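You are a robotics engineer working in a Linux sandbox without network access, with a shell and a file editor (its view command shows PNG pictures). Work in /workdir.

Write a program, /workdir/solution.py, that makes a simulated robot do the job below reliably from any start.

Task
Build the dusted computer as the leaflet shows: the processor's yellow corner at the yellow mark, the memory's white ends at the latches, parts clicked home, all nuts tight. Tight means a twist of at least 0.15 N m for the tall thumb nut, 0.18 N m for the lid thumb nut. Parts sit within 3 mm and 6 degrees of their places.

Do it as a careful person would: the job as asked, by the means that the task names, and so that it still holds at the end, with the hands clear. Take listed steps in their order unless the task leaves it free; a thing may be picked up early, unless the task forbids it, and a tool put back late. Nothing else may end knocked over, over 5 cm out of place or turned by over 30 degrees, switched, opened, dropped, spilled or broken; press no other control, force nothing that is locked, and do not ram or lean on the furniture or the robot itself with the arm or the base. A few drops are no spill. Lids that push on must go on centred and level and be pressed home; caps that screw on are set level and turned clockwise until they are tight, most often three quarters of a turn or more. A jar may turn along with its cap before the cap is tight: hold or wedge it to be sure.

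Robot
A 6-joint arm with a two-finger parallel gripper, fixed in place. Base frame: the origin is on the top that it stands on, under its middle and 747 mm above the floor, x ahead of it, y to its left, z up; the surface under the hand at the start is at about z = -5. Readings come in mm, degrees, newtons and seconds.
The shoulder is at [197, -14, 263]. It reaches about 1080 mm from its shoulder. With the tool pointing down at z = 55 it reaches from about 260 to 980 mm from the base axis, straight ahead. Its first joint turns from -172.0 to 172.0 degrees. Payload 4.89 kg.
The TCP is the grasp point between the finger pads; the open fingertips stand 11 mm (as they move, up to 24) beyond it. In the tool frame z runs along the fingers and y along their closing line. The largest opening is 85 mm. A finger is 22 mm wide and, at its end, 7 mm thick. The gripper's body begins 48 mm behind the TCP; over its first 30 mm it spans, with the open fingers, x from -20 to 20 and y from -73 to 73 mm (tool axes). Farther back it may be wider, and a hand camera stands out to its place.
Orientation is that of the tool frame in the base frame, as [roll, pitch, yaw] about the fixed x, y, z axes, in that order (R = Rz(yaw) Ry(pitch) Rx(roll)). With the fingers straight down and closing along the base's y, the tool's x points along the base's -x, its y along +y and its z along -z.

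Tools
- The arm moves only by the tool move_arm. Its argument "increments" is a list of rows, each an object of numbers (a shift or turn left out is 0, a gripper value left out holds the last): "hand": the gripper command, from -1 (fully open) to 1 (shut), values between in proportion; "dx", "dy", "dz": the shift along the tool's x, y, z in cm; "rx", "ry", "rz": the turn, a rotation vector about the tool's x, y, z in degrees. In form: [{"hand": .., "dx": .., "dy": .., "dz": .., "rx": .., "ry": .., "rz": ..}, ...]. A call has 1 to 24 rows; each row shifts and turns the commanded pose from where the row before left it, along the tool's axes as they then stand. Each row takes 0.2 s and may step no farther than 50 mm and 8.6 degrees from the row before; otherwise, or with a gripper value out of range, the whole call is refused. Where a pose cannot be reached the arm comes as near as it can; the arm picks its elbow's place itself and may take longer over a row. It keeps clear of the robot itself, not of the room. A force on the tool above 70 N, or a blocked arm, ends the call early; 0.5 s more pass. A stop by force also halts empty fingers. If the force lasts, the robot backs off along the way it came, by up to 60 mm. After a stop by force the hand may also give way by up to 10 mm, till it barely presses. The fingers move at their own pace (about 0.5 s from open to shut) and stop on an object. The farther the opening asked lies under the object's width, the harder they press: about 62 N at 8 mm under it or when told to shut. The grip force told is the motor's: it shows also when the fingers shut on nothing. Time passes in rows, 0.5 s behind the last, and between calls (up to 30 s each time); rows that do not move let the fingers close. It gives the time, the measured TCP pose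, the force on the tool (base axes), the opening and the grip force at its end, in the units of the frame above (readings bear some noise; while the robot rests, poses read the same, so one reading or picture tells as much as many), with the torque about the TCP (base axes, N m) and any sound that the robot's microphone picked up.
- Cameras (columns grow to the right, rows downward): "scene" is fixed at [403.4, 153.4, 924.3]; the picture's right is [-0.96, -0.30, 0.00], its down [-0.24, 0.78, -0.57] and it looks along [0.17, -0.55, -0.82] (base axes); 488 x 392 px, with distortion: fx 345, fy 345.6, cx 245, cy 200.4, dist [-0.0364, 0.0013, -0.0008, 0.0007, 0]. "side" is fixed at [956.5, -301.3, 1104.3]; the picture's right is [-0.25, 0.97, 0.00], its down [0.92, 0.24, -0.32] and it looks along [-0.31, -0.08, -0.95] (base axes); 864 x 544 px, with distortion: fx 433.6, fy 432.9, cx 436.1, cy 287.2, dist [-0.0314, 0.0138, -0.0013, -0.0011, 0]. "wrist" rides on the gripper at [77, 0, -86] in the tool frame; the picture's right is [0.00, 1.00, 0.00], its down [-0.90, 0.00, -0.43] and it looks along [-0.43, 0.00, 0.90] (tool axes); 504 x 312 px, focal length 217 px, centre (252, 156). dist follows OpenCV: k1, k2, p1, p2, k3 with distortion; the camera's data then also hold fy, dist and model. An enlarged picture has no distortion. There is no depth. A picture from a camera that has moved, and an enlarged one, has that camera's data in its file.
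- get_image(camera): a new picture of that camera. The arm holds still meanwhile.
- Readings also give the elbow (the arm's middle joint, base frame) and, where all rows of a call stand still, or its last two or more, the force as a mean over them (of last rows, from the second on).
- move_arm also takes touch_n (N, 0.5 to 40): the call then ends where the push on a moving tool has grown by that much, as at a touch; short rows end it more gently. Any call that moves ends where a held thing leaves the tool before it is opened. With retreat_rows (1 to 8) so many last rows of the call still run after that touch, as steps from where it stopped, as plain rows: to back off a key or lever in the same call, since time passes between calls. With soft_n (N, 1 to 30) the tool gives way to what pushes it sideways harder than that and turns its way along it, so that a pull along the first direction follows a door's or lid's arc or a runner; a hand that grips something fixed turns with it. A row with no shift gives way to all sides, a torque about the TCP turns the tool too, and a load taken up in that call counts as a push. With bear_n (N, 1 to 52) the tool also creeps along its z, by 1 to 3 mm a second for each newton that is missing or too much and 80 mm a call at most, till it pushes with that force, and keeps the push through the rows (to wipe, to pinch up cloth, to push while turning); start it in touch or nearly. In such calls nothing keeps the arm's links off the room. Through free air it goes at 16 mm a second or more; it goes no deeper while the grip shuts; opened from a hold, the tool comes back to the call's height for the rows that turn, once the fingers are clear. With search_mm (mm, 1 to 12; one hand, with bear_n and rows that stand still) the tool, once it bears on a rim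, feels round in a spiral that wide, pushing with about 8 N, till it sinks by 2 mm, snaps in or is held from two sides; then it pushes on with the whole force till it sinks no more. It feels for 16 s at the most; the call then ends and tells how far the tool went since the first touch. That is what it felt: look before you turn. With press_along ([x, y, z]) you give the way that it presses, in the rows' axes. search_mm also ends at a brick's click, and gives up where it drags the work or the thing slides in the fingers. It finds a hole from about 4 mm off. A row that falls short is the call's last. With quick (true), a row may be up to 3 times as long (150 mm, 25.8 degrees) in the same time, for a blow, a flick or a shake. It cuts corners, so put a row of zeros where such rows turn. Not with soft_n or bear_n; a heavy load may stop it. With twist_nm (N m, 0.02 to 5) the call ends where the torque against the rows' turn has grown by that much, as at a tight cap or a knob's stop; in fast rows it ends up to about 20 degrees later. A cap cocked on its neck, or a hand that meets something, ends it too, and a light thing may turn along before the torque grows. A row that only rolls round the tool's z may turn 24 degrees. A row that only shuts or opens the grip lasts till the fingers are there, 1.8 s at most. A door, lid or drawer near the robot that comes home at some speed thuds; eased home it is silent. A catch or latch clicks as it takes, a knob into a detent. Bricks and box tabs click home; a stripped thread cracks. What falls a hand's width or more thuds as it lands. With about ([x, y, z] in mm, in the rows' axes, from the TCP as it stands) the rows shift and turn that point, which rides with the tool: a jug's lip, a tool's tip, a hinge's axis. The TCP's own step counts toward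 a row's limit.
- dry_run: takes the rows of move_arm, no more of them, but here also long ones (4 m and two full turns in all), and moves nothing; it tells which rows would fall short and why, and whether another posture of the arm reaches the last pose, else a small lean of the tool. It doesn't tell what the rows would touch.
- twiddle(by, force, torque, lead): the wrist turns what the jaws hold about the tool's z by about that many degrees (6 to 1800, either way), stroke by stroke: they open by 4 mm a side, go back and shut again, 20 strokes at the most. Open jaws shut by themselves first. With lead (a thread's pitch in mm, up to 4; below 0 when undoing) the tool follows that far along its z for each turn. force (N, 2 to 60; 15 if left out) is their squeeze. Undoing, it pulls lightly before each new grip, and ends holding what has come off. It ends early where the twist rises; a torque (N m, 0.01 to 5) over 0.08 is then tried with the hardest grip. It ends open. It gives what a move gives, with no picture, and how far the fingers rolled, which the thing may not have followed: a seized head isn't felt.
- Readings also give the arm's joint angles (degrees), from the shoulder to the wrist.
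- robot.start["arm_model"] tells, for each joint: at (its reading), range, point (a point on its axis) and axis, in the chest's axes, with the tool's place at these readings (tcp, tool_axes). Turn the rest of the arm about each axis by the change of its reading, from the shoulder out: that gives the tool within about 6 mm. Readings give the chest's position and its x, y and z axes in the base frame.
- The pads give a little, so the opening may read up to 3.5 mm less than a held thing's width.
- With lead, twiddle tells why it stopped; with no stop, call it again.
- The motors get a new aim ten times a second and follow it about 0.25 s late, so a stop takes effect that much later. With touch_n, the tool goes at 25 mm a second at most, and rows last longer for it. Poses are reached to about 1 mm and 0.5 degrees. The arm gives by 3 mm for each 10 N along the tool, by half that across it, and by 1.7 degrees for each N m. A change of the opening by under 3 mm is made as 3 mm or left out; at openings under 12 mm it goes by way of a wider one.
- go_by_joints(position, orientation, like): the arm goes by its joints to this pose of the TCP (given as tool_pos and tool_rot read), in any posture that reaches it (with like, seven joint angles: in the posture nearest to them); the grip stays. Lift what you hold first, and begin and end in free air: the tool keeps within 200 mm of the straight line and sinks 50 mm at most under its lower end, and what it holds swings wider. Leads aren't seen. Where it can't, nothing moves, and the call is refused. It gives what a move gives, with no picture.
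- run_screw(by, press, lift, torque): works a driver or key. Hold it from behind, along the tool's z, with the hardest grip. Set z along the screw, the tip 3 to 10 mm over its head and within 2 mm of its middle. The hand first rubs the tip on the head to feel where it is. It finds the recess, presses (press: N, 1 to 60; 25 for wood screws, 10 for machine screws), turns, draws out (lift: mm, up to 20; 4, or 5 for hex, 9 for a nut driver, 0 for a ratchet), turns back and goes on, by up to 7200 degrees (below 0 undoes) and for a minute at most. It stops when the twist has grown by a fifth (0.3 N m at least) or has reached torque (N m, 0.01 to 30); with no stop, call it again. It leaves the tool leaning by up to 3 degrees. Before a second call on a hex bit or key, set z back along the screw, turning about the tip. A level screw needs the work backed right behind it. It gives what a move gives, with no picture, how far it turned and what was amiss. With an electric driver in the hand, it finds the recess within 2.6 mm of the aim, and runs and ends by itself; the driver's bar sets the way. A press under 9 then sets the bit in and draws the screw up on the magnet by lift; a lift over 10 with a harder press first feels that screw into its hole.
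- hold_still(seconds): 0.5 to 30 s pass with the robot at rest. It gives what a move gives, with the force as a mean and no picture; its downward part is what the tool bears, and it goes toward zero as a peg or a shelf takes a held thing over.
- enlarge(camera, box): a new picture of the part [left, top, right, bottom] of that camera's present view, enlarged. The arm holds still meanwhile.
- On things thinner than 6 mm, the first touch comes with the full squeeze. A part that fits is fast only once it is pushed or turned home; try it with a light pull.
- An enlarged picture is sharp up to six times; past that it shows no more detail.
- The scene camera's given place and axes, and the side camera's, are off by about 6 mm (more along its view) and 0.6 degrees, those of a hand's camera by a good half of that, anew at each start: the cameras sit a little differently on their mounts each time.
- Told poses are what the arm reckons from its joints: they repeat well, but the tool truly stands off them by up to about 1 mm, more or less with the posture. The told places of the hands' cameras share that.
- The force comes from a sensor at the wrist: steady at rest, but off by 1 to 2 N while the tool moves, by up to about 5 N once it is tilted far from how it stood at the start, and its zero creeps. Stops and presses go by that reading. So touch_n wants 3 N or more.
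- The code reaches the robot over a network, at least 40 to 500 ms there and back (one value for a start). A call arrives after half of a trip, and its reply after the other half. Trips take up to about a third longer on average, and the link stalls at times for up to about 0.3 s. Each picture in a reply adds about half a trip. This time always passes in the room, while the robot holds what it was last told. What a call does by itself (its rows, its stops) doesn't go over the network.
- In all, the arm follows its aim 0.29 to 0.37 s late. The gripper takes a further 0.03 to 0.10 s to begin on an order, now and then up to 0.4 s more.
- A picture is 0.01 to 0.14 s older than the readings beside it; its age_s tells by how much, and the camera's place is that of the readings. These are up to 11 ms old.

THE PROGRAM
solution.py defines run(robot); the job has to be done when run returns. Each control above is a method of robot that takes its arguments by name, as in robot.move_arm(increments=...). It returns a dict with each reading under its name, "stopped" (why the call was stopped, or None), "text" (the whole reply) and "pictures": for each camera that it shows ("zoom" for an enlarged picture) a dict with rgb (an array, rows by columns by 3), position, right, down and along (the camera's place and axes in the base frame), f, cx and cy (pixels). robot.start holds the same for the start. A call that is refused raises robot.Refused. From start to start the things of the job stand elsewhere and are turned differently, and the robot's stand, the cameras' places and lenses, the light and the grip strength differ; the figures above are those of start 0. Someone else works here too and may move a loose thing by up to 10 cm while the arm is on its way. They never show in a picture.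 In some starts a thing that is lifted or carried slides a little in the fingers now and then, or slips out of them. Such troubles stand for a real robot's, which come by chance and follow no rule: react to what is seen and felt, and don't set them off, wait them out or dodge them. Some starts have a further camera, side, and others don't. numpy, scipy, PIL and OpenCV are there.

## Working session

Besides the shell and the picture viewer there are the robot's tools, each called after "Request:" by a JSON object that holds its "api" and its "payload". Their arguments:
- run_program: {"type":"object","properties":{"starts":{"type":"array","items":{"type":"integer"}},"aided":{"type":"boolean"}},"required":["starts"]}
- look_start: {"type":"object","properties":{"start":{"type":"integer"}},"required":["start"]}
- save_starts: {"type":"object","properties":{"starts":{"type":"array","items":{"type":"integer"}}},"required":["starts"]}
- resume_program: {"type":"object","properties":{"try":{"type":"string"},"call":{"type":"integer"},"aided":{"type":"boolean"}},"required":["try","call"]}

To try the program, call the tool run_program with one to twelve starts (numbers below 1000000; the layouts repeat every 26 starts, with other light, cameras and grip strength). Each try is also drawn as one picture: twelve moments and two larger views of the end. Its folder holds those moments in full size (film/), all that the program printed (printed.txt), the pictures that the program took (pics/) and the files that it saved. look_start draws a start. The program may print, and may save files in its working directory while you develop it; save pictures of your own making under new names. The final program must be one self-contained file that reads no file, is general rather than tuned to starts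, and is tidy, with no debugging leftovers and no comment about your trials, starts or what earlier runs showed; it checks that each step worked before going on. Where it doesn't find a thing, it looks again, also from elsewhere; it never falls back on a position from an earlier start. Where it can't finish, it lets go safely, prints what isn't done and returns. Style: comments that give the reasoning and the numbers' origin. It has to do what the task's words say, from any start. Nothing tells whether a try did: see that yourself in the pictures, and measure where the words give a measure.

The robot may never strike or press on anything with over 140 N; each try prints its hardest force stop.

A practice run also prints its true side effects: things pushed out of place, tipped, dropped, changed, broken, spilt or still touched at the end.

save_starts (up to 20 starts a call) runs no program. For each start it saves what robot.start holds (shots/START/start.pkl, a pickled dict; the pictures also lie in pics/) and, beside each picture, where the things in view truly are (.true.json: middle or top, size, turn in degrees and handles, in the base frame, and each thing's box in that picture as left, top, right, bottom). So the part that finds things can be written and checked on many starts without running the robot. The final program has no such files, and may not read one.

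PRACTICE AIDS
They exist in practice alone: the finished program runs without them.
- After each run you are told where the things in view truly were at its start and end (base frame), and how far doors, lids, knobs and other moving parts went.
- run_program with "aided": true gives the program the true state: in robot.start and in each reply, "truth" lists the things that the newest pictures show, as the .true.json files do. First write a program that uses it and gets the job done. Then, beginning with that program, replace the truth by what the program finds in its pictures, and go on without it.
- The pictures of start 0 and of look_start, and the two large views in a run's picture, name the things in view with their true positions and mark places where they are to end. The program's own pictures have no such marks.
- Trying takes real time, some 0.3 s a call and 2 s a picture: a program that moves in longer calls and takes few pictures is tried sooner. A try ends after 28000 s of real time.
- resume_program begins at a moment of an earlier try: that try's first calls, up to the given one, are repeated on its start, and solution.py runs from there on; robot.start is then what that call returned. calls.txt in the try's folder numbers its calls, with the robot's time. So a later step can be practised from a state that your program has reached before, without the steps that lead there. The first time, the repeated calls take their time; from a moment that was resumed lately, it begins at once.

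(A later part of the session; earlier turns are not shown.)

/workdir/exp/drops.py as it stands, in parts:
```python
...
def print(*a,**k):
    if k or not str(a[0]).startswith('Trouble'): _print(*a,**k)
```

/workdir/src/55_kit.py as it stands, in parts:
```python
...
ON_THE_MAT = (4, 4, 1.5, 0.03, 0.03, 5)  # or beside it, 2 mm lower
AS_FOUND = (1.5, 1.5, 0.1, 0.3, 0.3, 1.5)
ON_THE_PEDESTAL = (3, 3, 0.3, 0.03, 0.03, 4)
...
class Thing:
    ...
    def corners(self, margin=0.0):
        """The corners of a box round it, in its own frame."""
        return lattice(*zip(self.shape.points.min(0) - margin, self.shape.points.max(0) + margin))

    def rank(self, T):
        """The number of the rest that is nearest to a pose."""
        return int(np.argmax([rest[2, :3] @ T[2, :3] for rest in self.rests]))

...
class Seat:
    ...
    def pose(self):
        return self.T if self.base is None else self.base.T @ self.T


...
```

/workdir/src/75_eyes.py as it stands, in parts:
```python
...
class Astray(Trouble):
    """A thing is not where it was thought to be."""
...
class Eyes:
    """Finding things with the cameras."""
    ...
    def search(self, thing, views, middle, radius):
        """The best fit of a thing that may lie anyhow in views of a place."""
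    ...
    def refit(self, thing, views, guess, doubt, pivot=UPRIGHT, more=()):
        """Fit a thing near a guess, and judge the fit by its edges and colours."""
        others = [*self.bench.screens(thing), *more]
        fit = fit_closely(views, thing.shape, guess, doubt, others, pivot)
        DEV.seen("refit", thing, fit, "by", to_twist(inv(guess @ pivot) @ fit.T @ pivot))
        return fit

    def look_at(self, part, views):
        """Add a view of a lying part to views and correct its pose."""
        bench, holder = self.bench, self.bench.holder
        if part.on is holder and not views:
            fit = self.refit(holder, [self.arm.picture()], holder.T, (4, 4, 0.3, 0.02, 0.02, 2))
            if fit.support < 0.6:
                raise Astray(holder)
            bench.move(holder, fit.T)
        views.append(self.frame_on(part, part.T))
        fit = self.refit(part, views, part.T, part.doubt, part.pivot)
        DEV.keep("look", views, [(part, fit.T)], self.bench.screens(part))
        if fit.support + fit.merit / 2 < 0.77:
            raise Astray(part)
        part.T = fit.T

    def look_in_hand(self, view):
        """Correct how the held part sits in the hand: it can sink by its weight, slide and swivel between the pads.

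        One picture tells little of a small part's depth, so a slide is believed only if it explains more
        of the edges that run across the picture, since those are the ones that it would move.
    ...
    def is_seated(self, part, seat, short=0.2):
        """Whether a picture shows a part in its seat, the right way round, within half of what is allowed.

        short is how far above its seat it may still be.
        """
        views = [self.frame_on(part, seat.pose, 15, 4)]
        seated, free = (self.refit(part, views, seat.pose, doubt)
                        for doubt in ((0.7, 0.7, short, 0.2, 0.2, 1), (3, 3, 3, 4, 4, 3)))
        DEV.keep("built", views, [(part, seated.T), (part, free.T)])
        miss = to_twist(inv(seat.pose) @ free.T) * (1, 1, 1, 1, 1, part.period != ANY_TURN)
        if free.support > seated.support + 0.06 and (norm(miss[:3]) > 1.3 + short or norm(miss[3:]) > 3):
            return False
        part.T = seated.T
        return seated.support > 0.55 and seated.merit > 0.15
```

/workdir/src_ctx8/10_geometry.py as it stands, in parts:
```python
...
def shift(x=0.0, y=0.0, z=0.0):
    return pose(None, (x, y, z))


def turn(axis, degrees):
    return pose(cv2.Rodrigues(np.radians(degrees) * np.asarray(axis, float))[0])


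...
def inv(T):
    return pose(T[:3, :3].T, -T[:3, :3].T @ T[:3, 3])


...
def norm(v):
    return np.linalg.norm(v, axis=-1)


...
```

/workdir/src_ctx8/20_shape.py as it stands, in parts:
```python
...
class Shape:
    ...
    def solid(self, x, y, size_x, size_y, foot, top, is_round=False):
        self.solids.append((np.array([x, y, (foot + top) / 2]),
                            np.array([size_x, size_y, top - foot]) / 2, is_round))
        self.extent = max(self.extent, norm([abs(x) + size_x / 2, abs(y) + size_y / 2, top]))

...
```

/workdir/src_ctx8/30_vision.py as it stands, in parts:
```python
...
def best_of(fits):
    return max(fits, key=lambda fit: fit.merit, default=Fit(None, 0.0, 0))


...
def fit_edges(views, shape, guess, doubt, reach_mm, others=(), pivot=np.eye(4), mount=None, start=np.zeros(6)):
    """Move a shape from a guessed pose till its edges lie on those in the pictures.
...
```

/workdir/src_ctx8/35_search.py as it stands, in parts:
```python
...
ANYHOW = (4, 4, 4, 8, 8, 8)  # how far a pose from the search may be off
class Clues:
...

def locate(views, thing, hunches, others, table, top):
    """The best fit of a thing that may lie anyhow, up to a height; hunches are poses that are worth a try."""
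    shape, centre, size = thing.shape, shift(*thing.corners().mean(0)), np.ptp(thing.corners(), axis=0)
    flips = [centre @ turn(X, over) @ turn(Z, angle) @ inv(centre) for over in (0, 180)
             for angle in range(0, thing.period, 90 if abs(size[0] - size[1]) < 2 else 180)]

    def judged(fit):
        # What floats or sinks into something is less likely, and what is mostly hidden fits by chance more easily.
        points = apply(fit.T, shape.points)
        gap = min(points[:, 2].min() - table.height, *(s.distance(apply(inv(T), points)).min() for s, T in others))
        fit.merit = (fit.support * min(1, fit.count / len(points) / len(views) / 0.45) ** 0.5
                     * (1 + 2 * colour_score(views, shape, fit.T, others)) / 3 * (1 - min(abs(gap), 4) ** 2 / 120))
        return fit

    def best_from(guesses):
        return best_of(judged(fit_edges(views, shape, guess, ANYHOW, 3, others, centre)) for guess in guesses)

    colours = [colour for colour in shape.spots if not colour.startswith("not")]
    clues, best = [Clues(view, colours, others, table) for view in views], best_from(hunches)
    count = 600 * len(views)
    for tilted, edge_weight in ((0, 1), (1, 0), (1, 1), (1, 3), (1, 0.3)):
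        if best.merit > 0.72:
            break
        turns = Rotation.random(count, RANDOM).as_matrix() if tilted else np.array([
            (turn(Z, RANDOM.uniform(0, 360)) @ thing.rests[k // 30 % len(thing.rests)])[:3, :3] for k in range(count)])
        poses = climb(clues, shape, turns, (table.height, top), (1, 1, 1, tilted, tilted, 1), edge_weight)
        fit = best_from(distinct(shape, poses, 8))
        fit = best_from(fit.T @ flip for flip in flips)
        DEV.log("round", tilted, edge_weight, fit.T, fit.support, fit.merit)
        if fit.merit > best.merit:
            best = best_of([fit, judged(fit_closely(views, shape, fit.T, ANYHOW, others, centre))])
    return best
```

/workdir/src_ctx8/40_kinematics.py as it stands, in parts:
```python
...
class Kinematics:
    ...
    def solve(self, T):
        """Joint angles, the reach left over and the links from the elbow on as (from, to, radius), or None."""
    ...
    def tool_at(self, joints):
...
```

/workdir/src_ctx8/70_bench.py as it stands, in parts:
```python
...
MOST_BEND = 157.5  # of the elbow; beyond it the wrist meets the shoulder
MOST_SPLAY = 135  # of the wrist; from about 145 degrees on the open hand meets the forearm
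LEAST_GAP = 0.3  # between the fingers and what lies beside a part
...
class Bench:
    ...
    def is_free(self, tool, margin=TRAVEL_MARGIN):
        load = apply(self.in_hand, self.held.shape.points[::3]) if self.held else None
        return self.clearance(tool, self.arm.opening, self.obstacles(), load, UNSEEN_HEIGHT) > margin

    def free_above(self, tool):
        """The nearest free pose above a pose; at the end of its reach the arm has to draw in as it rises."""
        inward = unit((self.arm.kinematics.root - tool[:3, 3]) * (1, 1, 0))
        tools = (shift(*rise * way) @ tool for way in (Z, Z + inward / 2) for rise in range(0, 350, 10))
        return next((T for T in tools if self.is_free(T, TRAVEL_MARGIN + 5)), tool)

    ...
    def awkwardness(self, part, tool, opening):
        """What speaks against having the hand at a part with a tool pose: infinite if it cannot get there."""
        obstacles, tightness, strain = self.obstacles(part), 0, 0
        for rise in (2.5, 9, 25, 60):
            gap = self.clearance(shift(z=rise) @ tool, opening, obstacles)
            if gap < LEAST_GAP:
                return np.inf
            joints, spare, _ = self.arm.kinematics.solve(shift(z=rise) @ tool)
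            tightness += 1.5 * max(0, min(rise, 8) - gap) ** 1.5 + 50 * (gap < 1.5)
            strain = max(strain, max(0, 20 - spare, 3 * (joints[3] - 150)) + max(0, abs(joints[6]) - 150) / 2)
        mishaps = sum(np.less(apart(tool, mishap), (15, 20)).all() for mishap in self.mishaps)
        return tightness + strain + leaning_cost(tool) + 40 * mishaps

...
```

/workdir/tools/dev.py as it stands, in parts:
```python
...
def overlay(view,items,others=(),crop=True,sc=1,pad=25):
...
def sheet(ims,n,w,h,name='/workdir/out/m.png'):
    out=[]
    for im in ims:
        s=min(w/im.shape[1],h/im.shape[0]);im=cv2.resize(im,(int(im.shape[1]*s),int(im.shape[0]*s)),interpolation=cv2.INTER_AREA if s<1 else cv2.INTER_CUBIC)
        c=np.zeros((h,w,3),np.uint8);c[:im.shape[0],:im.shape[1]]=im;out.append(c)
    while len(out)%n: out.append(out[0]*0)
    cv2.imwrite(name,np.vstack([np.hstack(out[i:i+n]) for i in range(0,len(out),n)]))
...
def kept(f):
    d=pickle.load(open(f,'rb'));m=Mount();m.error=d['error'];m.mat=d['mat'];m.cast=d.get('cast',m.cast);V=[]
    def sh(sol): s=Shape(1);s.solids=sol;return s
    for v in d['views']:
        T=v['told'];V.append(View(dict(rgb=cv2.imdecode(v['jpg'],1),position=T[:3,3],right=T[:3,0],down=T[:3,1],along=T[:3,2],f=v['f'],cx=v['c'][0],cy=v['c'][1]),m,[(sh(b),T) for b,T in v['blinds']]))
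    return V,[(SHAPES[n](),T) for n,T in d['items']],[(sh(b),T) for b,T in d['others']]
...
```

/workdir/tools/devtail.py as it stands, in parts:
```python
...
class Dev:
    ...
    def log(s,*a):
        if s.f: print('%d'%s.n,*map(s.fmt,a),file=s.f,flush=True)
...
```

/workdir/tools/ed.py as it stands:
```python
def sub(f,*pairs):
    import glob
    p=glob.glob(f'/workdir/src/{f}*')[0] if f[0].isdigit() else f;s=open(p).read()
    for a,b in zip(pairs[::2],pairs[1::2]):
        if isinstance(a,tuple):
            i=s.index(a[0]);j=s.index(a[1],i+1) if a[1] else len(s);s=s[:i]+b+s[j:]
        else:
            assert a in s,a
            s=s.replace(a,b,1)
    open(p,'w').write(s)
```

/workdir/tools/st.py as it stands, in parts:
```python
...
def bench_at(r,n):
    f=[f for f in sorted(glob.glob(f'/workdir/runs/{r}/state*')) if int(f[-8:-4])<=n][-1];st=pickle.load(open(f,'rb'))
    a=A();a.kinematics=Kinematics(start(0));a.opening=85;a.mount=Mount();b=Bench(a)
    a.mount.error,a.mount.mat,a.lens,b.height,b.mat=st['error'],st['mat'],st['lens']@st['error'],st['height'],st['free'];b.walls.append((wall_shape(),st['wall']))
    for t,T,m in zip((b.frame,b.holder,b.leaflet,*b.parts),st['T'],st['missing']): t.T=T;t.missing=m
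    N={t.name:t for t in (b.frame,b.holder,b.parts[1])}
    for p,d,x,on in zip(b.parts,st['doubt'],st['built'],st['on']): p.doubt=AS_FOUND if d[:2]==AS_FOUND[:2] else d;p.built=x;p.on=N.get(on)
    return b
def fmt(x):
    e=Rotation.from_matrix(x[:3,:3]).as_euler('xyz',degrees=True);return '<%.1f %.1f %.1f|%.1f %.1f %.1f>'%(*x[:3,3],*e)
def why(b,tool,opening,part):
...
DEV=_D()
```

View /workdir/out/m.png

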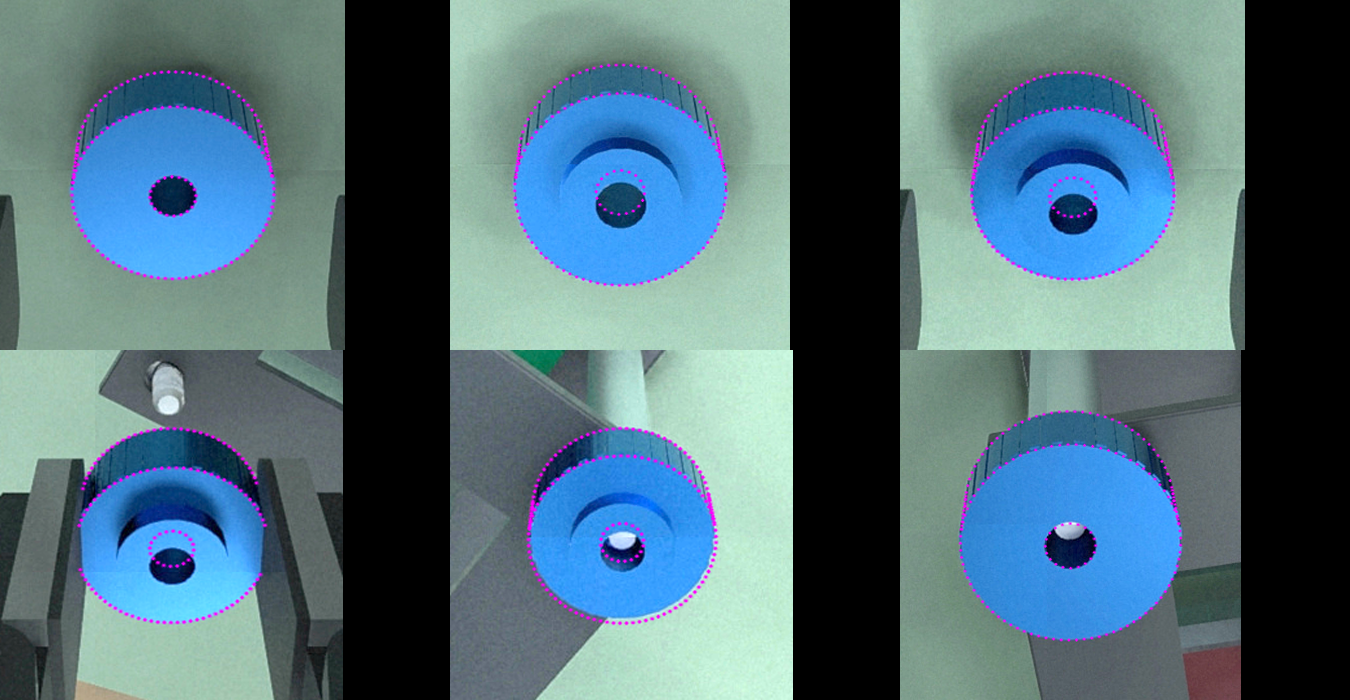

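```bash
cd /workdir && sed -n 42,46p src/20_shape.py; grep -n "class Fit" -A 14 src/30_vision.py; cat > /tmp/e1.py <<'E'
exec(open('/workdir/tools/ed.py').read())
sub('55','''    def rank(self, T):''','''    def flips(self):
        """The turns after which its biggest solid looks the same, so that it is easily mistaken."""
        middle, half, _ = max(self.shape.solids, key=lambda solid: np.prod(solid[1]))
        return [shift(*middle) @ turn(X, over) @ turn(Z, angle) @ shift(*-middle) for over in (0, 180)
                for angle in range(0, self.period, 90 if abs(half[0] - half[1]) < 1 else 180)]

    def rank(self, T):''')
sub('35',('    shape, centre, size = thing.shape','    def judged'),'''    shape, centre = thing.shape, shift(*thing.corners().mean(0))

''',
('    def best_from(guesses):','    colours = [colour'),'''    def fits_from(guesses):
        return [judged(fit_edges(views, shape, guess, ANYHOW, 3, others, centre)) for guess in guesses]

    def best_from(guesses):
        T = best_of(fits_from(guesses)).T
        return likeliest_flip(fits_from(T @ flip for flip in thing.flips()))

''','''        fit = best_from(fit.T @ flip for flip in flips)
''','',
'def locate(','''def likeliest_flip(fits):
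    """Of fits with much the same silhouette, one that explains more edges is the likelier."""
    return max(fits, key=lambda fit: fit.merit * fit.count ** 0.5)


def locate(''')
sub('75','''            raise Astray(part)
        part.T = fit.T
''','''            raise Astray(part)
        part.T = fit.T
        if part.pitch:  # a nut on its head looks much the same
            flipped = self.refit(part, views, fit.T @ part.flips()[1], (0.3,) * 6)
            if likeliest_flip([fit, flipped]) is flipped:
                raise Astray(part)
''',
'''        if free.support > seated.support + 0.06 and (norm(miss[:3]) > 1.3 + short or norm(miss[3:]) > 3):''',
'''        leeway = 1.2 + short + part.shape.extent / 120  # a big part is seen less exactly
        if free.support > seated.support + 0.06 and (norm(miss[:3]) > leeway or norm(miss[3:]) > 3):''')
E
python3 /tmp/e1.py; python3 - <<'E'
exec(open('/workdir/tools/st.py').read())
b=bench_at('037_start130',1116)
for t in (b.frame,b.holder,*b.parts):
    m,h,_=max(t.shape.solids,key=lambda s:np.prod(s[1]));print(t.name,m,2*h,t.corners().mean(0),len(t.flips()))
E
grep -l "slipped" runs/03*/log.txt runs/02[6-9]*/log.txt | while read f; do grep -H "TROUBLE.*slipped" $f | cut -c6-60; done | head -50
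```

```text
    def solid(self, x, y, size_x, size_y, foot, top, is_round=False):
        self.solids.append((np.array([x, y, (foot + top) / 2]),
                            np.array([size_x, size_y, top - foot]) / 2, is_round))
        self.extent = max(self.extent, norm([abs(x) + size_x / 2, abs(y) + size_y / 2, top]))

135:class Fit:
136-    """A fitted pose, with the share of its edge points that have an edge close by."""
137-
138-    def __init__(self, T, support, count):
139-        self.T, self.support, self.count, self.merit = T, support, count, 0.0
140-
141-
142-def best_of(fits):
143-    return max(fits, key=lambda fit: fit.merit, default=Fit(None, 0.0, 0))
144-
145-
146-def match_edges(views, shape, T, reach_mm, others):
147-    matches = []
148-    for view in views:
149-        points, pixels, normals = view.outline(shape, T, others)
frame [0.  0.  3.5] [259.6 199.6   7. ] [ 0.  0. 55.] 4
holder [0. 0. 8.] [249.4 149.4  16. ] [-0.  0.  8.] 4
processor [0.  0.  2.9] [32.8 32.8  2.6] [0.  0.  2.2] 8
heat sink [ 0.    0.   12.05] [51.8 52.  24.1] [ 0.   0.  14.4] 4
tall nut [ 0.    0.   31.45] [24.9 24.9 10.9] [-0.    0.   18.45] 2
tall nut [ 0.    0.   31.45] [24.9 24.9 10.9] [-0.    0.   18.45] 2
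fan [0.  0.  6.9] [49.9 49.9 13.8] [0.  0.  6.9] 2
memory stick [ 0.    0.   20.75] [  7.1 133.   26.5] [ 0.  0. 17.] 4
memory stick [ 0.    0.   20.75] [  7.1 133.   26.5] [ 0.  0. 17.] 4
network card [ 0.    0.   28.85] [69.5  4.9 41.7] [-0.07  0.   24.85] 4
power module [ 0.    0.   23.95] [48.  10.  23.9] [-0.    0.   17.95] 2
drive [ 0.    0.   34.95] [ 7.  99.8 69.9] [ 0.    0.   34.95] 2
lid [ 0.   0.  15.5] [78. 15. 22.] [ 0.    0.   13.25] 2
lid nut [0.  0.  9.6] [28.  28.  10.8] [-0.   0.   7.5] 2
lid nut [0.  0.  9.6] [28.  28.  10.8] [-0.   0.   7.5] 2
031_start1/log.txt:392 TROUBLE processor it slipped out
031_start1/log.txt:449 TROUBLE processor it slipped out
031_start10/log.txt:201 TROUBLE processor it slipped ou
031_start12/log.txt:173 TROUBLE processor it slipped ou
031_start12/log.txt:228 TROUBLE processor it slipped ou
031_start24/log.txt:238 TROUBLE processor it slipped ou
031_start24/log.txt:293 TROUBLE processor it slipped ou
031_start4/log.txt:323 TROUBLE processor it slipped out
031_start4/log.txt:386 TROUBLE processor it slipped out
031_start5/log.txt:174 TROUBLE processor it slipped out
031_start5/log.txt:240 TROUBLE processor it slipped out
032_start114/log.txt:525 TROUBLE tall nut it slipped ou
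032_start114/log.txt:875 TROUBLE memory stick it slippe
032_start116/log.txt:703 TROUBLE power module it slippe
032_start117/log.txt:574 TROUBLE memory stick it slippe
032_start120/log.txt:378 TROUBLE tall nut it slipped ou
032_start120/log.txt:465 TROUBLE tall nut it slipped ou
032_start120/log.txt:522 TROUBLE tall nut it slipped ou
032_start127/log.txt:573 TROUBLE tall nut it slipped ou
032_start127/log.txt:760 TROUBLE fan it slipped out of 
036_start117/log.txt:349 TROUBLE tall nut it slipped ou
036_start123/log.txt:207 TROUBLE tall nut it slipped ou
036_start123/log.txt:394 TROUBLE tall nut it slipped ou
036_start123/log.txt:853 TROUBLE drive it slipped out o
036_start123/log.txt:1069 TROUBLE lid nut it slipped ou
037_start130/log.txt:771 TROUBLE power module it slippe
037_start130/log.txt:1116 TROUBLE lid nut it slipped ou
027_start1/log.txt:567 TROUBLE tall nut it slipped out 
027_start1/log.txt:625 TROUBLE tall nut it slipped out 
027_start1/log.txt:1195 TROUBLE power module it slipped
028_start1/log.txt:483 TROUBLE tall nut it slipped out 
028_start37/log.txt:634 TROUBLE processor it slipped ou
029_start2/log.txt:146 TROUBLE processor it slipped out
029_start2/log.txt:485 TROUBLE heat sink it slipped out
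029_start2/log.txt:647 TROUBLE tall nut it slipped out 
029_start2/log.txt:743 TROUBLE tall nut it slipped out 
029_start2/log.txt:976 TROUBLE fan it slipped out of th
029_start2/log.txt:1187 TROUBLE network card it slipped
029_start2/log.txt:1631 TROUBLE power module it slipped
029_start2/log.txt:1771 TROUBLE drive it slipped out of
029_start2/log.txt:2096 TROUBLE lid it slipped out of t
029_start2/log.txt:2336 TROUBLE lid nut it slipped out 
029_start5/log.txt:122 TROUBLE processor it slipped out
029_start5/log.txt:461 TROUBLE heat sink it slipped out
029_start5/log.txt:565 TROUBLE tall nut it slipped out 
029_start5/log.txt:742 TROUBLE tall nut it slipped out 
029_start5/log.txt:1005 TROUBLE fan it slipped out of t
029_start5/log.txt:1083 TROUBLE memory stick it slipped
029_start5/log.txt:1192 TROUBLE memory stick it slipped
029_start5/log.txt:1530 TROUBLE network card it slipped
```

```bash
cd /workdir && cat > /tmp/e1.py <<'E'
exec(open('/workdir/tools/ed.py').read())
sub('55',('    def flips(self):','    def rank(self, T):'),'''    def flips(self):
        """The turns after which its biggest solid, or else its outline, is the same, so that it is easily mistaken."""
        middle, half, _ = max(self.shape.solids, key=lambda solid: np.prod(solid[1]))
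        return [shift(*centre) @ turn(X, over) @ turn(Z, angle) @ shift(*-centre)
                for centre in (middle, self.corners().mean(0)) for over in (0, 180)
                for angle in range(0, self.period, 90 if abs(half[0] - half[1]) < 1 else 180)]

''')
E
python3 /tmp/e1.py; cat > tools/loc3.py <<'E'
"loc3.py runpattern... : rerun every locate that followed a slip, and compare with the log"
exec(open('/workdir/tools/st.py').read())
import re
DEV.log=lambda *a:None
for f in sorted(sum((glob.glob(f'runs/{p}*/log.txt') for p in sys.argv[1:]),[])):
    L=open(f).read().split('\n');r=f.split('/')[1]
    for i,l in enumerate(L):
        m=re.match(r'(\d+) TROUBLE (.*) it slipped',l)
        if not m: continue
        n=next((x for x in L[i:] if f' locate {m[2]} <' in x),None)
        if not n: continue
        c=int(n.split()[0]);vf=glob.glob(f'runs/{r}/v{c:04d}_stock.pkl')
        if not vf: continue
        V=kept(vf[0])[0];b=bench_at(r,c-1);p=next(p for p in b.parts if p.name==m[2] and not p.built);t=time.time()
        fit=Eyes(b).search(p,V,p.middle,120)
        print(r[:3],r[9:],c,m[2][:6],'old',re.search('<.*>',n)[0],re.search(r'merit (\S+)',n)[1],'new',fmt(fit.T),'%.2f %.0fs'%(fit.merit,time.time()-t),flush=True)
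E
(timeout 550 python3 tools/loc3.py 037 036 032 > /tmp/l1.txt 2>&1 &); timeout 550 python3 tools/loc3.py 031_start1 029_start2 > /tmp/l2.txt 2>&1; sleep 20; grep -v -i "gimbal\|e=Rot" /tmp/l1.txt /tmp/l2.txt -h
```

```text
032 114 568 tall n old <534.6 67.0 4.5|-1.1 -78.5 -64.6> 0.87 new <534.7 66.9 4.7|-0.9 -78.9 -64.6> 0.87 17s
032 114 920 memory old <574.2 -66.5 1.8|-0.2 -13.6 -177.4> 0.64 new <574.3 -66.5 1.8|-0.1 -13.5 -177.4> 0.64 65s
032 116 744 power  old <475.8 -86.9 -1.0|88.6 0.1 -11.5> 0.91 new <475.8 -86.9 -1.0|88.6 0.1 -11.5> 0.90 17s
032 117 617 memory old <693.1 -79.5 13.1|179.6 73.0 -87.3> 0.71 new <693.1 -79.5 13.1|179.7 73.1 -87.2> 0.70 62s
032 120 421 tall n old <844.5 -132.5 -0.4|-0.1 -78.6 110.6> 0.80 new <844.5 -132.5 -0.4|-0.9 -78.6 111.4> 0.80 15s
032 120 504 tall n old <815.4 -242.2 16.0|-0.0 -79.0 113.8> 0.86 new <815.4 -242.2 16.0|-0.8 -79.1 114.5> 0.87 13s
032 120 562 tall n old <821.8 -259.9 15.6|30.6 56.9 -45.6> 0.81 new <821.3 -257.6 17.2|0.4 -68.6 99.4> 0.56 44s
032 127 614 tall n old <603.2 -117.7 -2.0|0.7 -0.6 99.2> 0.83 new <603.2 -117.7 -2.0|0.2 0.9 -22.4> 0.82 24s
032 127 799 fan old <723.8 -215.9 49.1|0.2 1.0 90.5> 0.74 new <723.8 -215.7 49.3|0.2 0.5 90.5> 0.74 16s
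036 117 391 tall n old <516.5 9.5 -2.3|6.2 -78.5 -157.0> 0.87 new <516.4 9.7 -2.3|5.4 -78.6 -156.3> 0.84 16s
036 123 246 tall n old <484.7 -162.0 36.8|-180.0 -0.2 -111.2> 0.79 new <484.7 -162.0 36.8|-179.9 -0.3 -124.2> 0.79 24s
036 123 435 tall n old <477.6 -150.2 5.6|-0.9 -78.5 44.7> 0.78 new <477.7 -150.2 5.5|-1.7 -78.4 45.5> 0.75 13s
036 123 893 drive old <512.4 -315.8 2.7|0.0 0.1 178.9> 0.72 new <512.4 -315.8 2.7|0.0 0.1 178.9> 0.72 50s
036 123 1111 lid nu old <400.7 -159.2 -0.5|-0.3 -0.3 0.3> 0.89 new <400.6 -159.2 -0.5|-0.4 -0.2 0.6> 0.87 14s
037 130 810 power  old <639.4 -153.8 0.6|90.2 -0.2 -125.2> 0.91 new <639.4 -153.8 0.6|90.2 -0.2 -125.2> 0.91 16s
037 130 1155 lid nu old <504.2 -82.6 -9.2|0.1 -0.0 0.4> 0.74 new <504.2 -82.6 10.0|179.7 -0.4 0.0> 0.89 12s
029 2 186 proces old <461.5 -417.9 -0.4|180.0 -1.5 -150.1> 0.68 new <461.6 -417.9 -0.4|-179.9 1.7 29.9> 0.68 82s
029 2 528 heat s old <877.5 -54.1 -3.4|-0.3 -0.2 29.3> 0.76 new <877.5 -54.1 -3.4|-0.3 -0.2 29.3> 0.75 22s
029 2 689 tall n old <760.8 -195.4 29.5|0.3 1.3 96.9> 0.69 new <760.8 -195.3 29.6|-1.2 -0.1 -5.7> 0.70 65s
029 2 782 tall n old <591.1 -2.6 -4.6|0.4 -1.4 108.9> 0.79 new <591.1 -2.6 -4.6|-1.1 -0.9 175.6> 0.77 26s
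029 2 1016 fan old <758.7 -239.3 44.6|-1.2 -0.6 -93.8> 0.70 new <758.6 -239.4 44.6|1.3 0.7 86.2> 0.70 79s
029 2 1228 networ old <783.1 -149.0 23.7|-48.5 -20.3 172.9> 0.60 new <783.1 -149.0 23.7|-48.5 -20.3 172.8> 0.60 86s
029 2 1673 power  old <692.5 -82.7 0.7|88.7 -0.7 -173.7> 0.80 new <692.5 -82.6 0.6|88.3 -1.0 -173.7> 0.82 15s
029 2 1811 drive old <571.9 -222.2 -1.5|0.1 53.9 -2.7> 0.81 new <571.9 -222.3 -1.5|0.1 53.9 -2.7> 0.81 47s
029 2 2137 lid old <1073.0 -198.7 -4.4|0.0 -0.1 91.1> 0.80 new <1073.0 -198.7 -4.4|0.0 -0.1 91.1> 0.80 16s
029 2 2378 lid nu old <844.1 -134.5 92.5|-0.2 1.6 176.8> 0.87 new <844.1 -134.5 92.5|-0.2 1.7 176.5> 0.86 9s
031 1 432 proces old <573.2 -355.8 -9.2|0.5 -0.5 173.7> 0.81 new <573.2 -355.8 -9.2|0.5 -0.5 173.7> 0.80 16s
031 1 491 proces old <766.7 -250.1 6.8|0.4 0.3 166.8> 0.77 new <766.7 -250.0 6.8|0.4 0.2 166.8> 0.77 16s
```

```bash
cd /workdir && sed -n '84,145p' runs/037_start131/log.txt | grep -v "move_ [0-9]* t[0-9]" | grep -v " check " | cut -c1-175; sed -n '232,250p' runs/037_start131/log.txt | cut -c1-150; cat > /tmp/h1.py <<'E'
exec(open('/workdir/tools/st.py').read())
ims=[]
fs=[f for f in sorted(glob.glob('/workdir/runs/037_start131/v0[34]*_look.pkl'))][:6]
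for f in fs:
    V,I,O=kept(f)
    ims.append(overlay(V[-1],I[:1],O,True,1,60))
sheet(ims,3,450,350);print([f[-13:-9] for f in fs])
E
python3 /tmp/h1.py
```

```text
304 refit processor <798.5 -205.6 11.8|-0.2 -0.0 177.1> sup 0.92 368 merit 0.91 err [-0.46 0.42 0.28] by [0.24 0.17 0.21 -0.24 -0.00 -0.03]
304 ===== heat sink real 289
304 way 38.28 <0.0 6.2 30.4|-180.0 -25.0 -90.0> <-40.0 18.0 25.6|0.0 0.0 0.0>
308 refit heat sink <1055.7 7.0 -9.6|0.0 0.0 89.4> sup 0.88 449 merit 0.84 err [-0.27 -0.04 -0.57] by [-2.64 0.51 -0.15 0.03 0.00 -0.01]
310   . move_ 5 touch_n=6 t356 <-280.3 -206.7 56.5|-179.8 -25.1 -177.9> F [0.60 -0.80 0.10] w 64.50 0.00
313 refit heat sink <1055.7 7.0 -9.6|0.1 0.0 89.4> sup 0.45 893 merit 0.28 err [-77.28 -32.04 -0.61] by [0.00 0.02 -0.04 0.03 0.00 0.00]
313 TROUBLE heat sink the heat sink was not where it should be
313 ===== heat sink real 301
314   . move_ 5 touch_n=12 t364 <-279.8 -206.5 95.9|-179.8 -25.1 -177.9> F [0.20 -0.50 -1.00] w 64.50 0.10
354 ===== stock real 331
354 round 0 1 <1117.0 34.6 13.7|24.9 88.3 36.9> 0.37 0.31
354 round 1 0 <1138.0 37.9 -6.0|5.5 17.4 92.7> 0.38 0.32
354 round 1 1 <1132.4 38.6 -8.8|1.7 7.1 91.5> 0.57 0.52
354 round 1 3 <1127.6 35.7 -5.1|0.2 -9.2 -178.8> 0.39 0.37
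354 round 1 0.30 <1130.9 37.9 -4.3|4.4 15.8 92.7> 0.46 0.41
354 locate heat sink <1135.5 39.1 -9.9|0.7 -0.4 91.2> sup 0.59 3699 merit 0.58 err [2.69 0.00 -0.90]
354 way 227.98 <0.0 34.3 22.7|180.0 -55.0 -90.0> <459.7 -425.4 -9.4|0.0 0.0 120.0>
359 refit heat sink <1136.4 38.1 -10.0|-0.1 0.0 91.0> sup 0.49 484 merit 0.49 err [3.35 -0.90 -0.97] by [-0.95 -0.71 -0.06 -0.75 0.39 -0.18]
359 TROUBLE heat sink the heat sink was not where it should be
359 ===== heat sink real 402
395 ===== stock real 422
395 round 0 1 <1132.7 38.5 -10.3|0.1 -2.4 -178.9> 0.51 0.46
395 round 1 0 <1138.0 44.5 13.1|154.5 -15.5 -89.8> 0.43 0.33
395 round 1 1 <1130.9 38.6 -9.9|-3.9 6.1 -3.3> 0.37 0.30
395 round 1 3 <1127.8 38.4 -5.4|-3.6 -10.7 -175.5> 0.39 0.35
395 round 1 0.30 <1130.7 38.3 -9.4|-7.9 -0.6 -89.1> 0.62 0.53
395 locate heat sink <1137.8 38.6 -9.9|0.2 0.3 91.0> sup 0.55 3530 merit 0.55 err [4.84 -0.34 -0.88]
395 way 241.47 <0.0 34.3 22.7|180.0 -55.0 -90.0> <459.7 -425.4 -9.4|0.0 0.0 120.0>
400 refit heat sink <1136.0 38.0 -9.9|0.4 0.2 91.0> sup 0.49 480 merit 0.49 err [3.08 -0.92 -0.87] by [-0.54 1.78 -0.00 0.20 -0.12 -0.01]
400 TROUBLE heat sink the heat sink was not where it should be
400 ===== heat sink real 491
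545 way 61.21 <13.8 0.0 45.0|180.0 -45.0 180.0> <499.7 -85.3 -9.4|0.0 0.0 90.0>
546   . move_ 24 t765 <159.5 -101.0 159.8|161.9 20.9 92.9> F [0.50 -1.00 0.80] w 84.90 0.00
547   . move_ 7 t768 <187.6 -121.4 99.8|-179.9 33.4 134.9> F [0.80 -1.30 1.60] w 84.90 0.00
550 refit tall nut <552.2 -23.8 -2.4|0.0 -78.0 131.2> sup 0.98 187 merit 0.84 err [0.15 -0.43 0.46] by [-0.67 -1.33 0.19 -0.00 -0.01 -0.53]
551   . move_ 1 t772 <187.8 -121.5 100.1|-179.9 33.3 134.9> F [0.70 -1.30 1.50] w 36.30 0.10
552   . move_ 5 touch_n=6 t775 <186.7 -121.5 55.4|-179.9 33.3 134.4> F [0.70 -0.80 1.00] w 36.30 0.00
555 refit tall nut <552.3 -23.9 -2.3|0.0 -78.0 131.3> sup 0.98 341 merit 0.91 err [0.22 -0.51 0.55] by [-0.11 -0.01 0.09 0.00 -0.01 0.05]
556   . move_ 3 t779 <186.5 -121.0 55.4|179.9 32.8 134.3> F [0.90 -1.70 1.40] w 36.30 0.00
557   . move_ 7 touch_n=5 t782 <186.4 -120.9 30.2|179.9 32.8 134.3> F [1.30 -1.50 0.90] w 36.30 0.20
559   . move_ 1 t784 <186.3 -120.8 30.4|179.9 32.8 134.3> F [0.60 -1.30 1.40] w 24.80 59.60
560   . move_ 5 touch_n=8 t786 <214.8 -150.1 31.9|0.2 -78.0 -45.9> F [0.70 -0.40 -0.00] w 24.80 60.40
560 TROUBLE tall nut there is no free way for the arm
560 ===== tall nut real 685
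561   . move_ 5 touch_n=12 t789 <215.4 -150.3 71.6|0.2 -78.0 -45.9> F [1.50 -1.00 -0.30] w 24.80 59.80
562   . move_ 9 t792 <238.3 -172.5 125.2|-0.1 -20.5 -43.5> F [0.30 -0.80 0.80] w 24.80 60.10
568   . move_ 7 t797 <183.8 -129.8 147.5|-0.2 -50.2 -83.3> F [0.70 -0.90 -0.10] w 24.80 60.20
574   . move_ 12 t804 <98.6 -182.8 91.8|0.2 -0.1 -143.0> F [1.20 0.80 1.70] w 24.80 59.40
580   . move_ 8 t810 <164.9 -117.4 145.7|0.3 -45.1 176.5> F [0.00 -0.20 0.00] w 24.80 59.60
586   . move_ 12 t816 <176.1 -21.1 101.6|0.0 -5.2 96.9> F [0.80 -2.70 -1.00] w 24.80 60.40
['0308', '0313', '0359', '0400', '0440']
```

View /workdir/out/m.png

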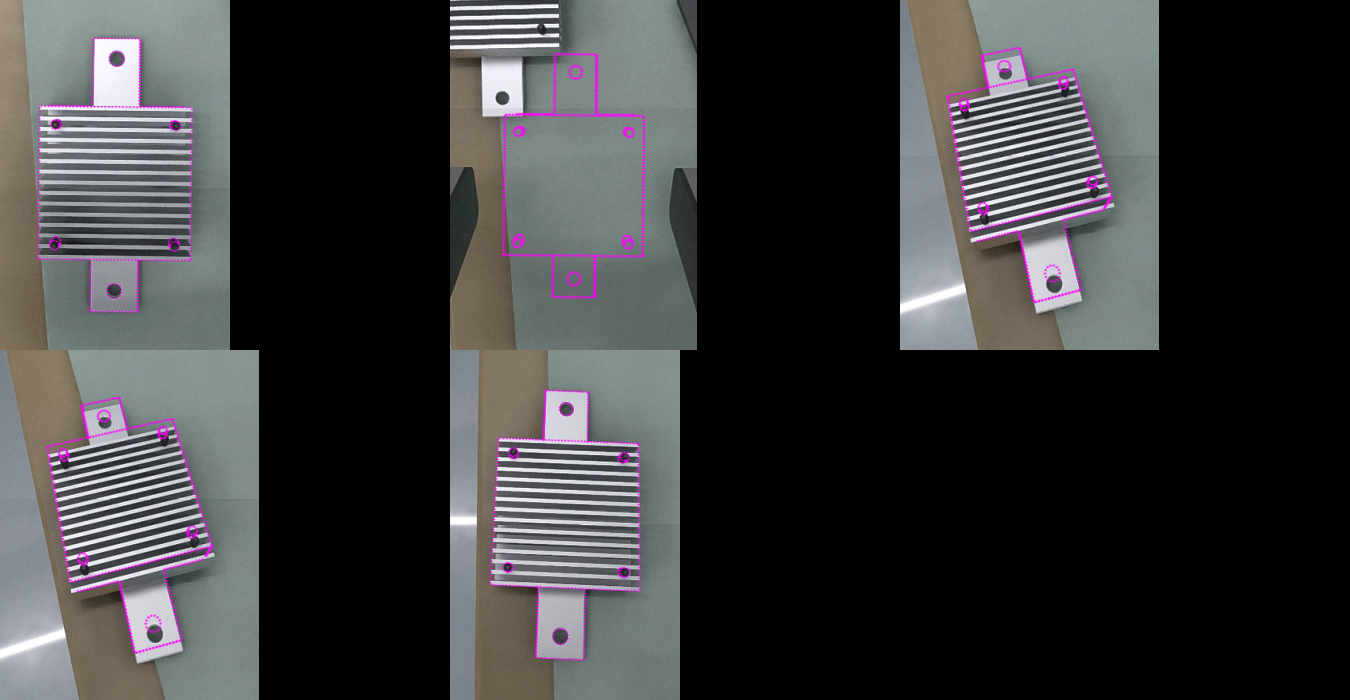

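```bash
cd /workdir && sed -i 's/^AS_FOUND = (1.5, 1.5, 0.1, 0.3, 0.3, 1.5)/AS_FOUND = (2.5, 2.5, 0.1, 0.3, 0.3, 1.5)/' src/55_kit.py && sed -i 's/d\[:2\]==AS_FOUND\[:2\]/d[2:]==AS_FOUND[2:]/' tools/st.py && grep -n "AS_FOUND" tools/devtail.py; sed -n '250,300p' runs/037_start131/log.txt | grep -v "move_ [0-9]* t[0-9]" | grep -v " check " | cut -c1-150 | head -12; python3 - <<'E'
exec(open('/workdir/tools/st.py').read())
b=bench_at('037_start131',545);p=b.parts[2]
def P(x,y,z,*e): return pose(Rotation.from_euler('xyz',e,degrees=True).as_matrix(),(x,y,z))
g=P(13.8,0,45,180,-45,180);seat=P(499.7,-85.3,-9.4,0,0,90);b.arm.opening=25
p.T=P(552.3,-23.9,-2.3,0,-78,131.3);b.held=p;b.in_hand=inv(g)
for r in (0,30,60,70,80,100,150):
    t=shift(z=r)@seat@g;print(r,why(b,t,25,p),b.is_free(t,25))
s,e=b.free_above(p.T@g),b.free_above(seat@g);print(fmt(s),fmt(e))
K=b.arm.kinematics;a,c=K.solve(s)[0],K.solve(e)[0]
for j in np.linspace(a,c,9):
    t=K.tool_at(j);print(fmt(t),why(b,t,25,p),b.is_free(t))
E
```

```text
68:        for p,d in zip(b.parts,st.get('doubt',())): p.doubt=AS_FOUND if d==AS_FOUND else d
601 ===== stock real 728
601 TROUBLE tall nut there is no free way for the arm
601 ===== tall nut real 732
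644 ===== stock real 782
652 refit tall nut <459.2 -425.4 60.7|-0.4 -0.1 -180.0> sup 0.92 108 merit 0.92 err [-0.76 0.45 0.19] by [0.22 0.45 -0.00 0.00 -0.00 0.02]
652 refit tall nut <459.0 -425.5 61.6|-0.3 -0.1 -180.0> sup 0.91 108 merit 0.91 err [-0.98 0.40 1.14] by [-0.07 -0.50 1.10 0.00 -0.00 -0.00]
652 refit tall nut <458.9 -425.5 61.1|-0.3 -0.4 -180.0> sup 0.94 108 merit 0.94 err [-0.94 0.42 0.61] by [0.45 0.47 -0.37 -0.00 -0.36 0.00]
652 refit tall nut <460.7 -425.4 60.4|-0.3 2.3 -180.0> sup 0.92 101 merit 0.92 err [-0.00 0.44 -0.10] by [0.15 0.46 0.37 0.00 2.36 0.02]
652 in hand 0
653   . move_ 14 touch_n=4 t897 <287.7 255.8 5.0|0.1 0.0 3.0> F [0.10 -2.50 -0.40] w 24.80 60.50
654   . move_ 10 touch_n=3.50 t900 <287.6 255.5 0.5|0.1 0.1 3.0> F [-0.80 -2.00 1.40] w 24.80 60.20 stopped in row 8: the force on the tool changed by
654 height 0 0.66
0 j[ -5  40   0 131 176 135 -96] gap 20.1 False
30 j[ -5  35   0 132 172 135 -96] gap 50.1 False
60 j[ -5  30   0 132 167 135 -96] gap 80.1 False
70 j[ -5  28   0 132 165 135 -96] gap 90.1 True
80 j[ -5  26   0 132 163 135 -96] gap 100.1 True
100 j[ -5  23   0 132 160 135 -96] gap 120.1 True
150 j[ -5  15   0 131 150 135 -96] gap 170.1 True
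<579.5 -54.8 90.6|180.0 33.0 -48.7> <499.7 -71.5 105.6|-180.0 -45.0 -90.0>
<579.5 -54.8 90.6|180.0 33.0 -48.7> j[ -27   34    0   99  102   78 -161] gap 39.4 True
<566.4 -55.4 71.5|171.3 25.6 -53.9> j[ -24   34    0  103  110   85 -153] gap 39.1 False
<555.6 -58.0 58.0|165.0 16.7 -57.8> j[ -21   33    0  107  118   92 -145] gap 37.1 False
<546.5 -61.7 50.6|161.1 6.6 -61.1> j[ -18   32    0  111  126   99 -137] gap 29.7 False
<538.5 -65.5 49.5|159.3 -4.1 -64.1> j[ -16   31    0  116  134  107 -129] gap 28.7 False
<530.8 -68.9 54.7|159.8 -15.2 -67.5> j[ -13   30    0  120  141  114 -121] gap 32.8 False
<522.4 -71.1 66.1|162.8 -26.1 -72.2> j[ -10   30    0  124  149  121 -113] gap 44.7 False
<512.4 -72.1 83.2|169.1 -36.4 -79.2> j[  -7   29    0  128  157  128 -104] gap 64.0 False
<499.7 -71.5 105.6|-180.0 -45.0 -90.0> j[ -5  28   0 132 165 135 -96] gap 90.1 True
```

```bash
cd /workdir && sed -i 's/AS_FOUND if d==AS_FOUND else d/AS_FOUND if d[2:]==AS_FOUND[2:] else d/' tools/devtail.py && cat > /tmp/e1.py <<'E'
exec(open('/workdir/tools/ed.py').read())
sub('70','MOST_SPLAY = 135','MOST_SPLAY = 138',
'''            strain = max(strain, max(0, 20 - spare, 3 * (joints[3] - 150)) + max(0, abs(joints[6]) - 150) / 2)
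''','''            near_limit = max(0, 20 - spare, 3 * (joints[3] - 150), 100 * (joints[5] + 2.5 - MOST_SPLAY))
            strain = max(strain, near_limit + max(0, abs(joints[6]) - 150) / 2)
''')
E
python3 /tmp/e1.py; awk '$1>=985 && $1<=1404' runs/037_start145/log.txt | grep -v "move_ [0-9]* t[0-9]" | grep -v " check " | awk '/in hand/{n++} (n<2 || /height|TROUBLE| way |locate/)' | cut -c1-165 | awk '/height/{printf "%s:%s ",$3,$4;next}1'; awk '$1>=985 && $1<=1404' runs/037_start145/log.txt | grep -B4 -A1 "in hand" | grep -v "^--" | sed -E 's/.*sup ([0-9.]+) .*err (\[[^]]*\]).*/\1\2/' | paste - - - - - - | cut -c1-170 | sed -n '3,30p'
```

```text
985 ===== lid real 1016
985 way 49.82 <9.6 0.0 33.0|180.0 35.0 0.0> <0.0 0.0 90.0|0.0 0.0 0.0>
987 refit lid <1056.2 -279.2 -3.0|0.0 0.0 177.2> sup 0.80 530 merit 0.71 err [2.21 -0.19 0.04] by [0.31 0.10 -0.05 0.02 -0.03 -0.25]
989   . move_ 5 touch_n=6 t1026 <-68.1 -307.6 55.5|179.8 34.9 87.8> F [0.70 1.50 0.20] w 31.60 0.10
990 refit lid <1055.9 -279.0 -2.9|0.0 0.0 177.3> sup 0.72 992 merit 0.60 err [1.92 0.01 0.12] by [0.31 -0.18 0.08 0.02 -0.02 0.01]
993   . move_ 6 touch_n=5 t1034 <-68.1 -307.0 33.0|179.9 34.9 87.7> F [-0.00 1.60 0.60] w 31.60 0.00
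996   . move_ 5 touch_n=8 t1037 <-68.2 -316.2 24.0|-0.1 -0.1 87.8> F [0.10 1.50 -3.00] w 16.00 53.40
1002 refit lid <739.4 -208.1 131.3|-0.3 -0.0 89.5> sup 0.76 334 merit 0.51 err [-0.72 -2.07 0.29] by [-0.18 -0.67 0.00 -0.01 0.04 0.11]
1002 refit lid <739.8 -207.9 131.4|-0.2 -0.0 89.1> sup 0.76 337 merit 0.51 err [-0.25 -1.93 0.38] by [-0.21 0.00 0.19 0.01 0.02 -0.44]
1002 refit lid <740.0 -208.5 131.5|-0.2 -0.1 89.6> sup 0.74 334 merit 0.53 err [-0.07 -2.57 0.49] by [-0.69 -0.01 0.13 0.02 0.14 -0.02]
1002 refit lid <739.2 -213.3 131.3|-0.4 -0.1 89.4> sup 0.84 332 merit 0.59 err [-0.88 -7.35 0.28] by [-4.50 -0.79 3.04 -0.01 0.08 0.15]
1002 in hand 3
1002 refit frame <739.9 -209.1 -3.0|-0.1 0.0 89.5> sup 0.67 463 merit 0.42 err [0.80 -1.06 0.05] by [-0.59 0.27 0.06 -0.00 0.00 -0.07]
1003   . move_ 6 touch_n=4 t1048 <-0.4 0.1 108.6|-0.2 -0.0 -0.0> F [0.70 0.30 -3.50] w 16.00 53.90
1008 refit lid <739.6 -209.0 105.7|-0.4 -0.1 89.4> sup 0.83 333 merit 0.44 err [-0.52 -7.05 0.69] by [0.00 -0.16 -0.00 -0.02 -0.02 0.08]
1008 refit lid <739.7 -209.0 105.7|-0.4 -0.1 89.5> sup 0.81 332 merit 0.44 err [-0.43 -7.05 0.69] by [-0.07 0.00 0.00 -0.01 -0.05 0.04]
1008 refit lid <739.6 -209.1 105.7|-0.4 -0.0 89.4> sup 0.84 330 merit 0.45 err [-0.52 -7.11 0.70] by [-0.05 -0.15 0.03 -0.02 -0.06 0.09]
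1008 refit lid <739.6 -209.1 105.7|-0.4 -0.0 89.4> sup 0.84 329 merit 0.45 err [-0.52 -7.11 0.70] by [-0.04 -0.16 0.03 -0.02 -0.06 0.10]
0:13.71 1:13.97 2:14.14 3:14.02 4:14.17 5:14.33 6:14.48 7:13.97 8:14.09 9:14.31 1128 TROUBLE lid it does not go into its place
0:13.82 1:13.95 2:14.54 3:14.34 4:14.33 5:14.47 6:14.29 7:14.22 8:14.41 9:13.95 1288 TROUBLE lid it does not go into its place
1331 TROUBLE lid the lid was not where it should be
1373 locate lid <805.8 -173.7 76.9|-5.1 4.5 -159.2> sup 0.74 4492 merit 0.66 err [0.17 -0.27 -0.20]
1373 way 4.32 <-0.0 -0.0 34.7|180.0 0.0 180.0> <0.0 0.0 90.0|0.0 0.0 180.0>
0:0.40 1404 way 2.04 <-0.0 -0.0 28.5|180.0 0.0 100.0> <120.0 90.0 94.0|0.0 0.0 -120.0>
0.83[-0.79 -6.69 0.04]	0.82[-0.68 -6.60 0.05]	0.83[-0.79 -6.57 0.04]	0.83[-0.79 -6.56 0.04]	1023 in hand 0	0.71[0.78 -0.71 0.08]
0.85[-0.95 -6.78 -0.38]	0.86[-0.96 -6.66 -0.37]	0.85[-1.01 -6.63 -0.38]	0.85[-1.01 -6.63 -0.38]	1038 in hand 0	0.72[1.00 -0.86 -0.18]
0.84[-1.28 -6.41 0.40]	0.85[-1.23 -6.27 0.41]	0.84[-1.26 -6.21 0.41]	0.84[-1.26 -6.21 0.41]	1050 in hand 0	0.67[0.79 -0.67 0.10]
0.83[-1.60 -6.29 0.76]	0.83[-1.62 -6.20 0.76]	0.83[-1.61 -6.12 0.76]	0.83[-1.61 -6.12 0.76]	1065 in hand 0	0.73[0.57 -0.88 0.09]
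0.82[-1.05 -7.15 -0.05]	0.83[-1.04 -7.13 -0.05]	0.82[-1.06 -7.12 -0.05]	0.82[-1.06 -7.12 -0.05]	1075 in hand 0	0.69[0.69 -0.85 -0.16]
0.85[-1.02 -7.36 0.12]	0.85[-0.99 -7.29 0.13]	0.85[-1.02 -7.23 0.12]	0.84[-1.02 -7.23 0.12]	1083 in hand 0	0.70[0.64 -1.02 -0.16]
0.86[-1.49 -6.52 0.25]	0.87[-1.48 -6.57 0.25]	0.86[-1.50 -6.59 0.25]	0.86[-1.50 -6.59 0.25]	1095 in hand 0	0.72[0.86 -0.78 0.15]
0.82[-1.70 -6.80 0.24]	0.82[-1.67 -6.79 0.25]	0.82[-1.70 -6.74 0.25]	0.82[-1.70 -6.74 0.25]	1106 in hand 0	0.69[0.70 -0.87 0.15]
0.83[-1.16 -6.93 0.40]	0.83[-1.16 -6.93 0.40]	0.84[-1.17 -6.88 0.40]	0.83[-1.16 -6.91 0.40]	1121 in hand 0	0.70[0.75 -0.79 -0.08]
0.87[-0.86 -6.43 -0.13]	0.87[-0.86 -6.52 -0.13]	0.87[-0.88 -6.49 -0.13]	0.87[-0.88 -6.49 -0.13]	1174 in hand 0	0.68[0.77 -0.94 -0.07]
0.83[-1.88 -6.10 -0.00]	0.83[-1.86 -6.09 -0.00]	0.84[-1.88 -6.10 -0.00]	0.84[-1.88 -6.10 -0.00]	1180 in hand 0	0.71[0.64 -0.76 0.01]
0.82[-1.62 -6.52 0.15]	0.81[-1.61 -6.52 0.16]	0.82[-1.63 -6.51 0.15]	0.82[-1.63 -6.51 0.15]	1195 in hand 0	0.67[0.96 -0.97 -0.00]
0.82[-1.22 -6.11 0.06]	0.82[-1.26 -6.11 0.05]	0.82[-1.24 -6.11 0.05]	0.82[-1.23 -6.12 0.05]	1210 in hand 0	0.70[0.59 -0.85 0.02]
0.81[-1.82 -6.11 0.03]	0.81[-1.81 -6.17 0.03]	0.81[-1.83 -6.17 0.03]	0.81[-1.83 -6.17 0.03]	1220 in hand 0	0.69[0.63 -0.80 -0.04]
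0.83[-1.08 -6.33 0.37]	0.83[-1.09 -6.40 0.37]	0.83[-1.10 -6.45 0.36]	0.83[-1.09 -6.43 0.36]	1229 in hand 0	0.73[0.80 -0.78 -0.05]
0.81[-1.78 -6.45 0.20]	0.81[-1.75 -6.40 0.20]	0.80[-1.78 -6.34 0.21]	0.80[-1.78 -6.34 0.21]	1244 in hand 0	0.71[0.76 -0.95 0.02]
0.82[-1.57 -6.45 0.13]	0.81[-1.67 -6.43 0.12]	0.81[-1.61 -6.44 0.12]	0.81[-1.64 -6.42 0.12]	1253 in hand 0	0.69[0.73 -0.90 -0.10]
0.81[-1.41 -6.96 -0.05]	0.81[-1.43 -6.96 -0.06]	0.80[-1.48 -6.95 -0.06]	0.80[-1.47 -6.95 -0.06]	1262 in hand 0	0.69[0.73 -0.87 -0.14]
0.82[-0.91 -6.19 0.12]	0.82[-0.90 -6.19 0.12]	0.82[-0.92 -6.17 0.12]	0.82[-0.92 -6.17 0.12]	1273 in hand 0	0.70[0.75 -0.82 -0.16]
0.83[-0.76 -6.60 0.63]	0.82[-0.81 -6.65 0.62]	0.82[-0.82 -6.70 0.62]	0.82[-0.81 -6.71 0.62]	1284 in hand 0	0.70[0.94 -0.80 -0.02]
0.57[0.11 0.10 -0.73]	0.73[0.16 -0.06 -0.33]	0.74[0.13 -0.84 -0.20]	0.74[0.13 -0.84 -0.20]	1388 in hand 1	0.70[1.01 -0.80 -0.24]
0.79[0.20 -0.26 0.26]	0.81[0.25 -0.24 0.23]	0.79[0.26 -0.77 0.35]	0.79[0.26 -0.74 0.35]	1394 in hand 2	0.70[0.98 -0.88 -0.35]
```

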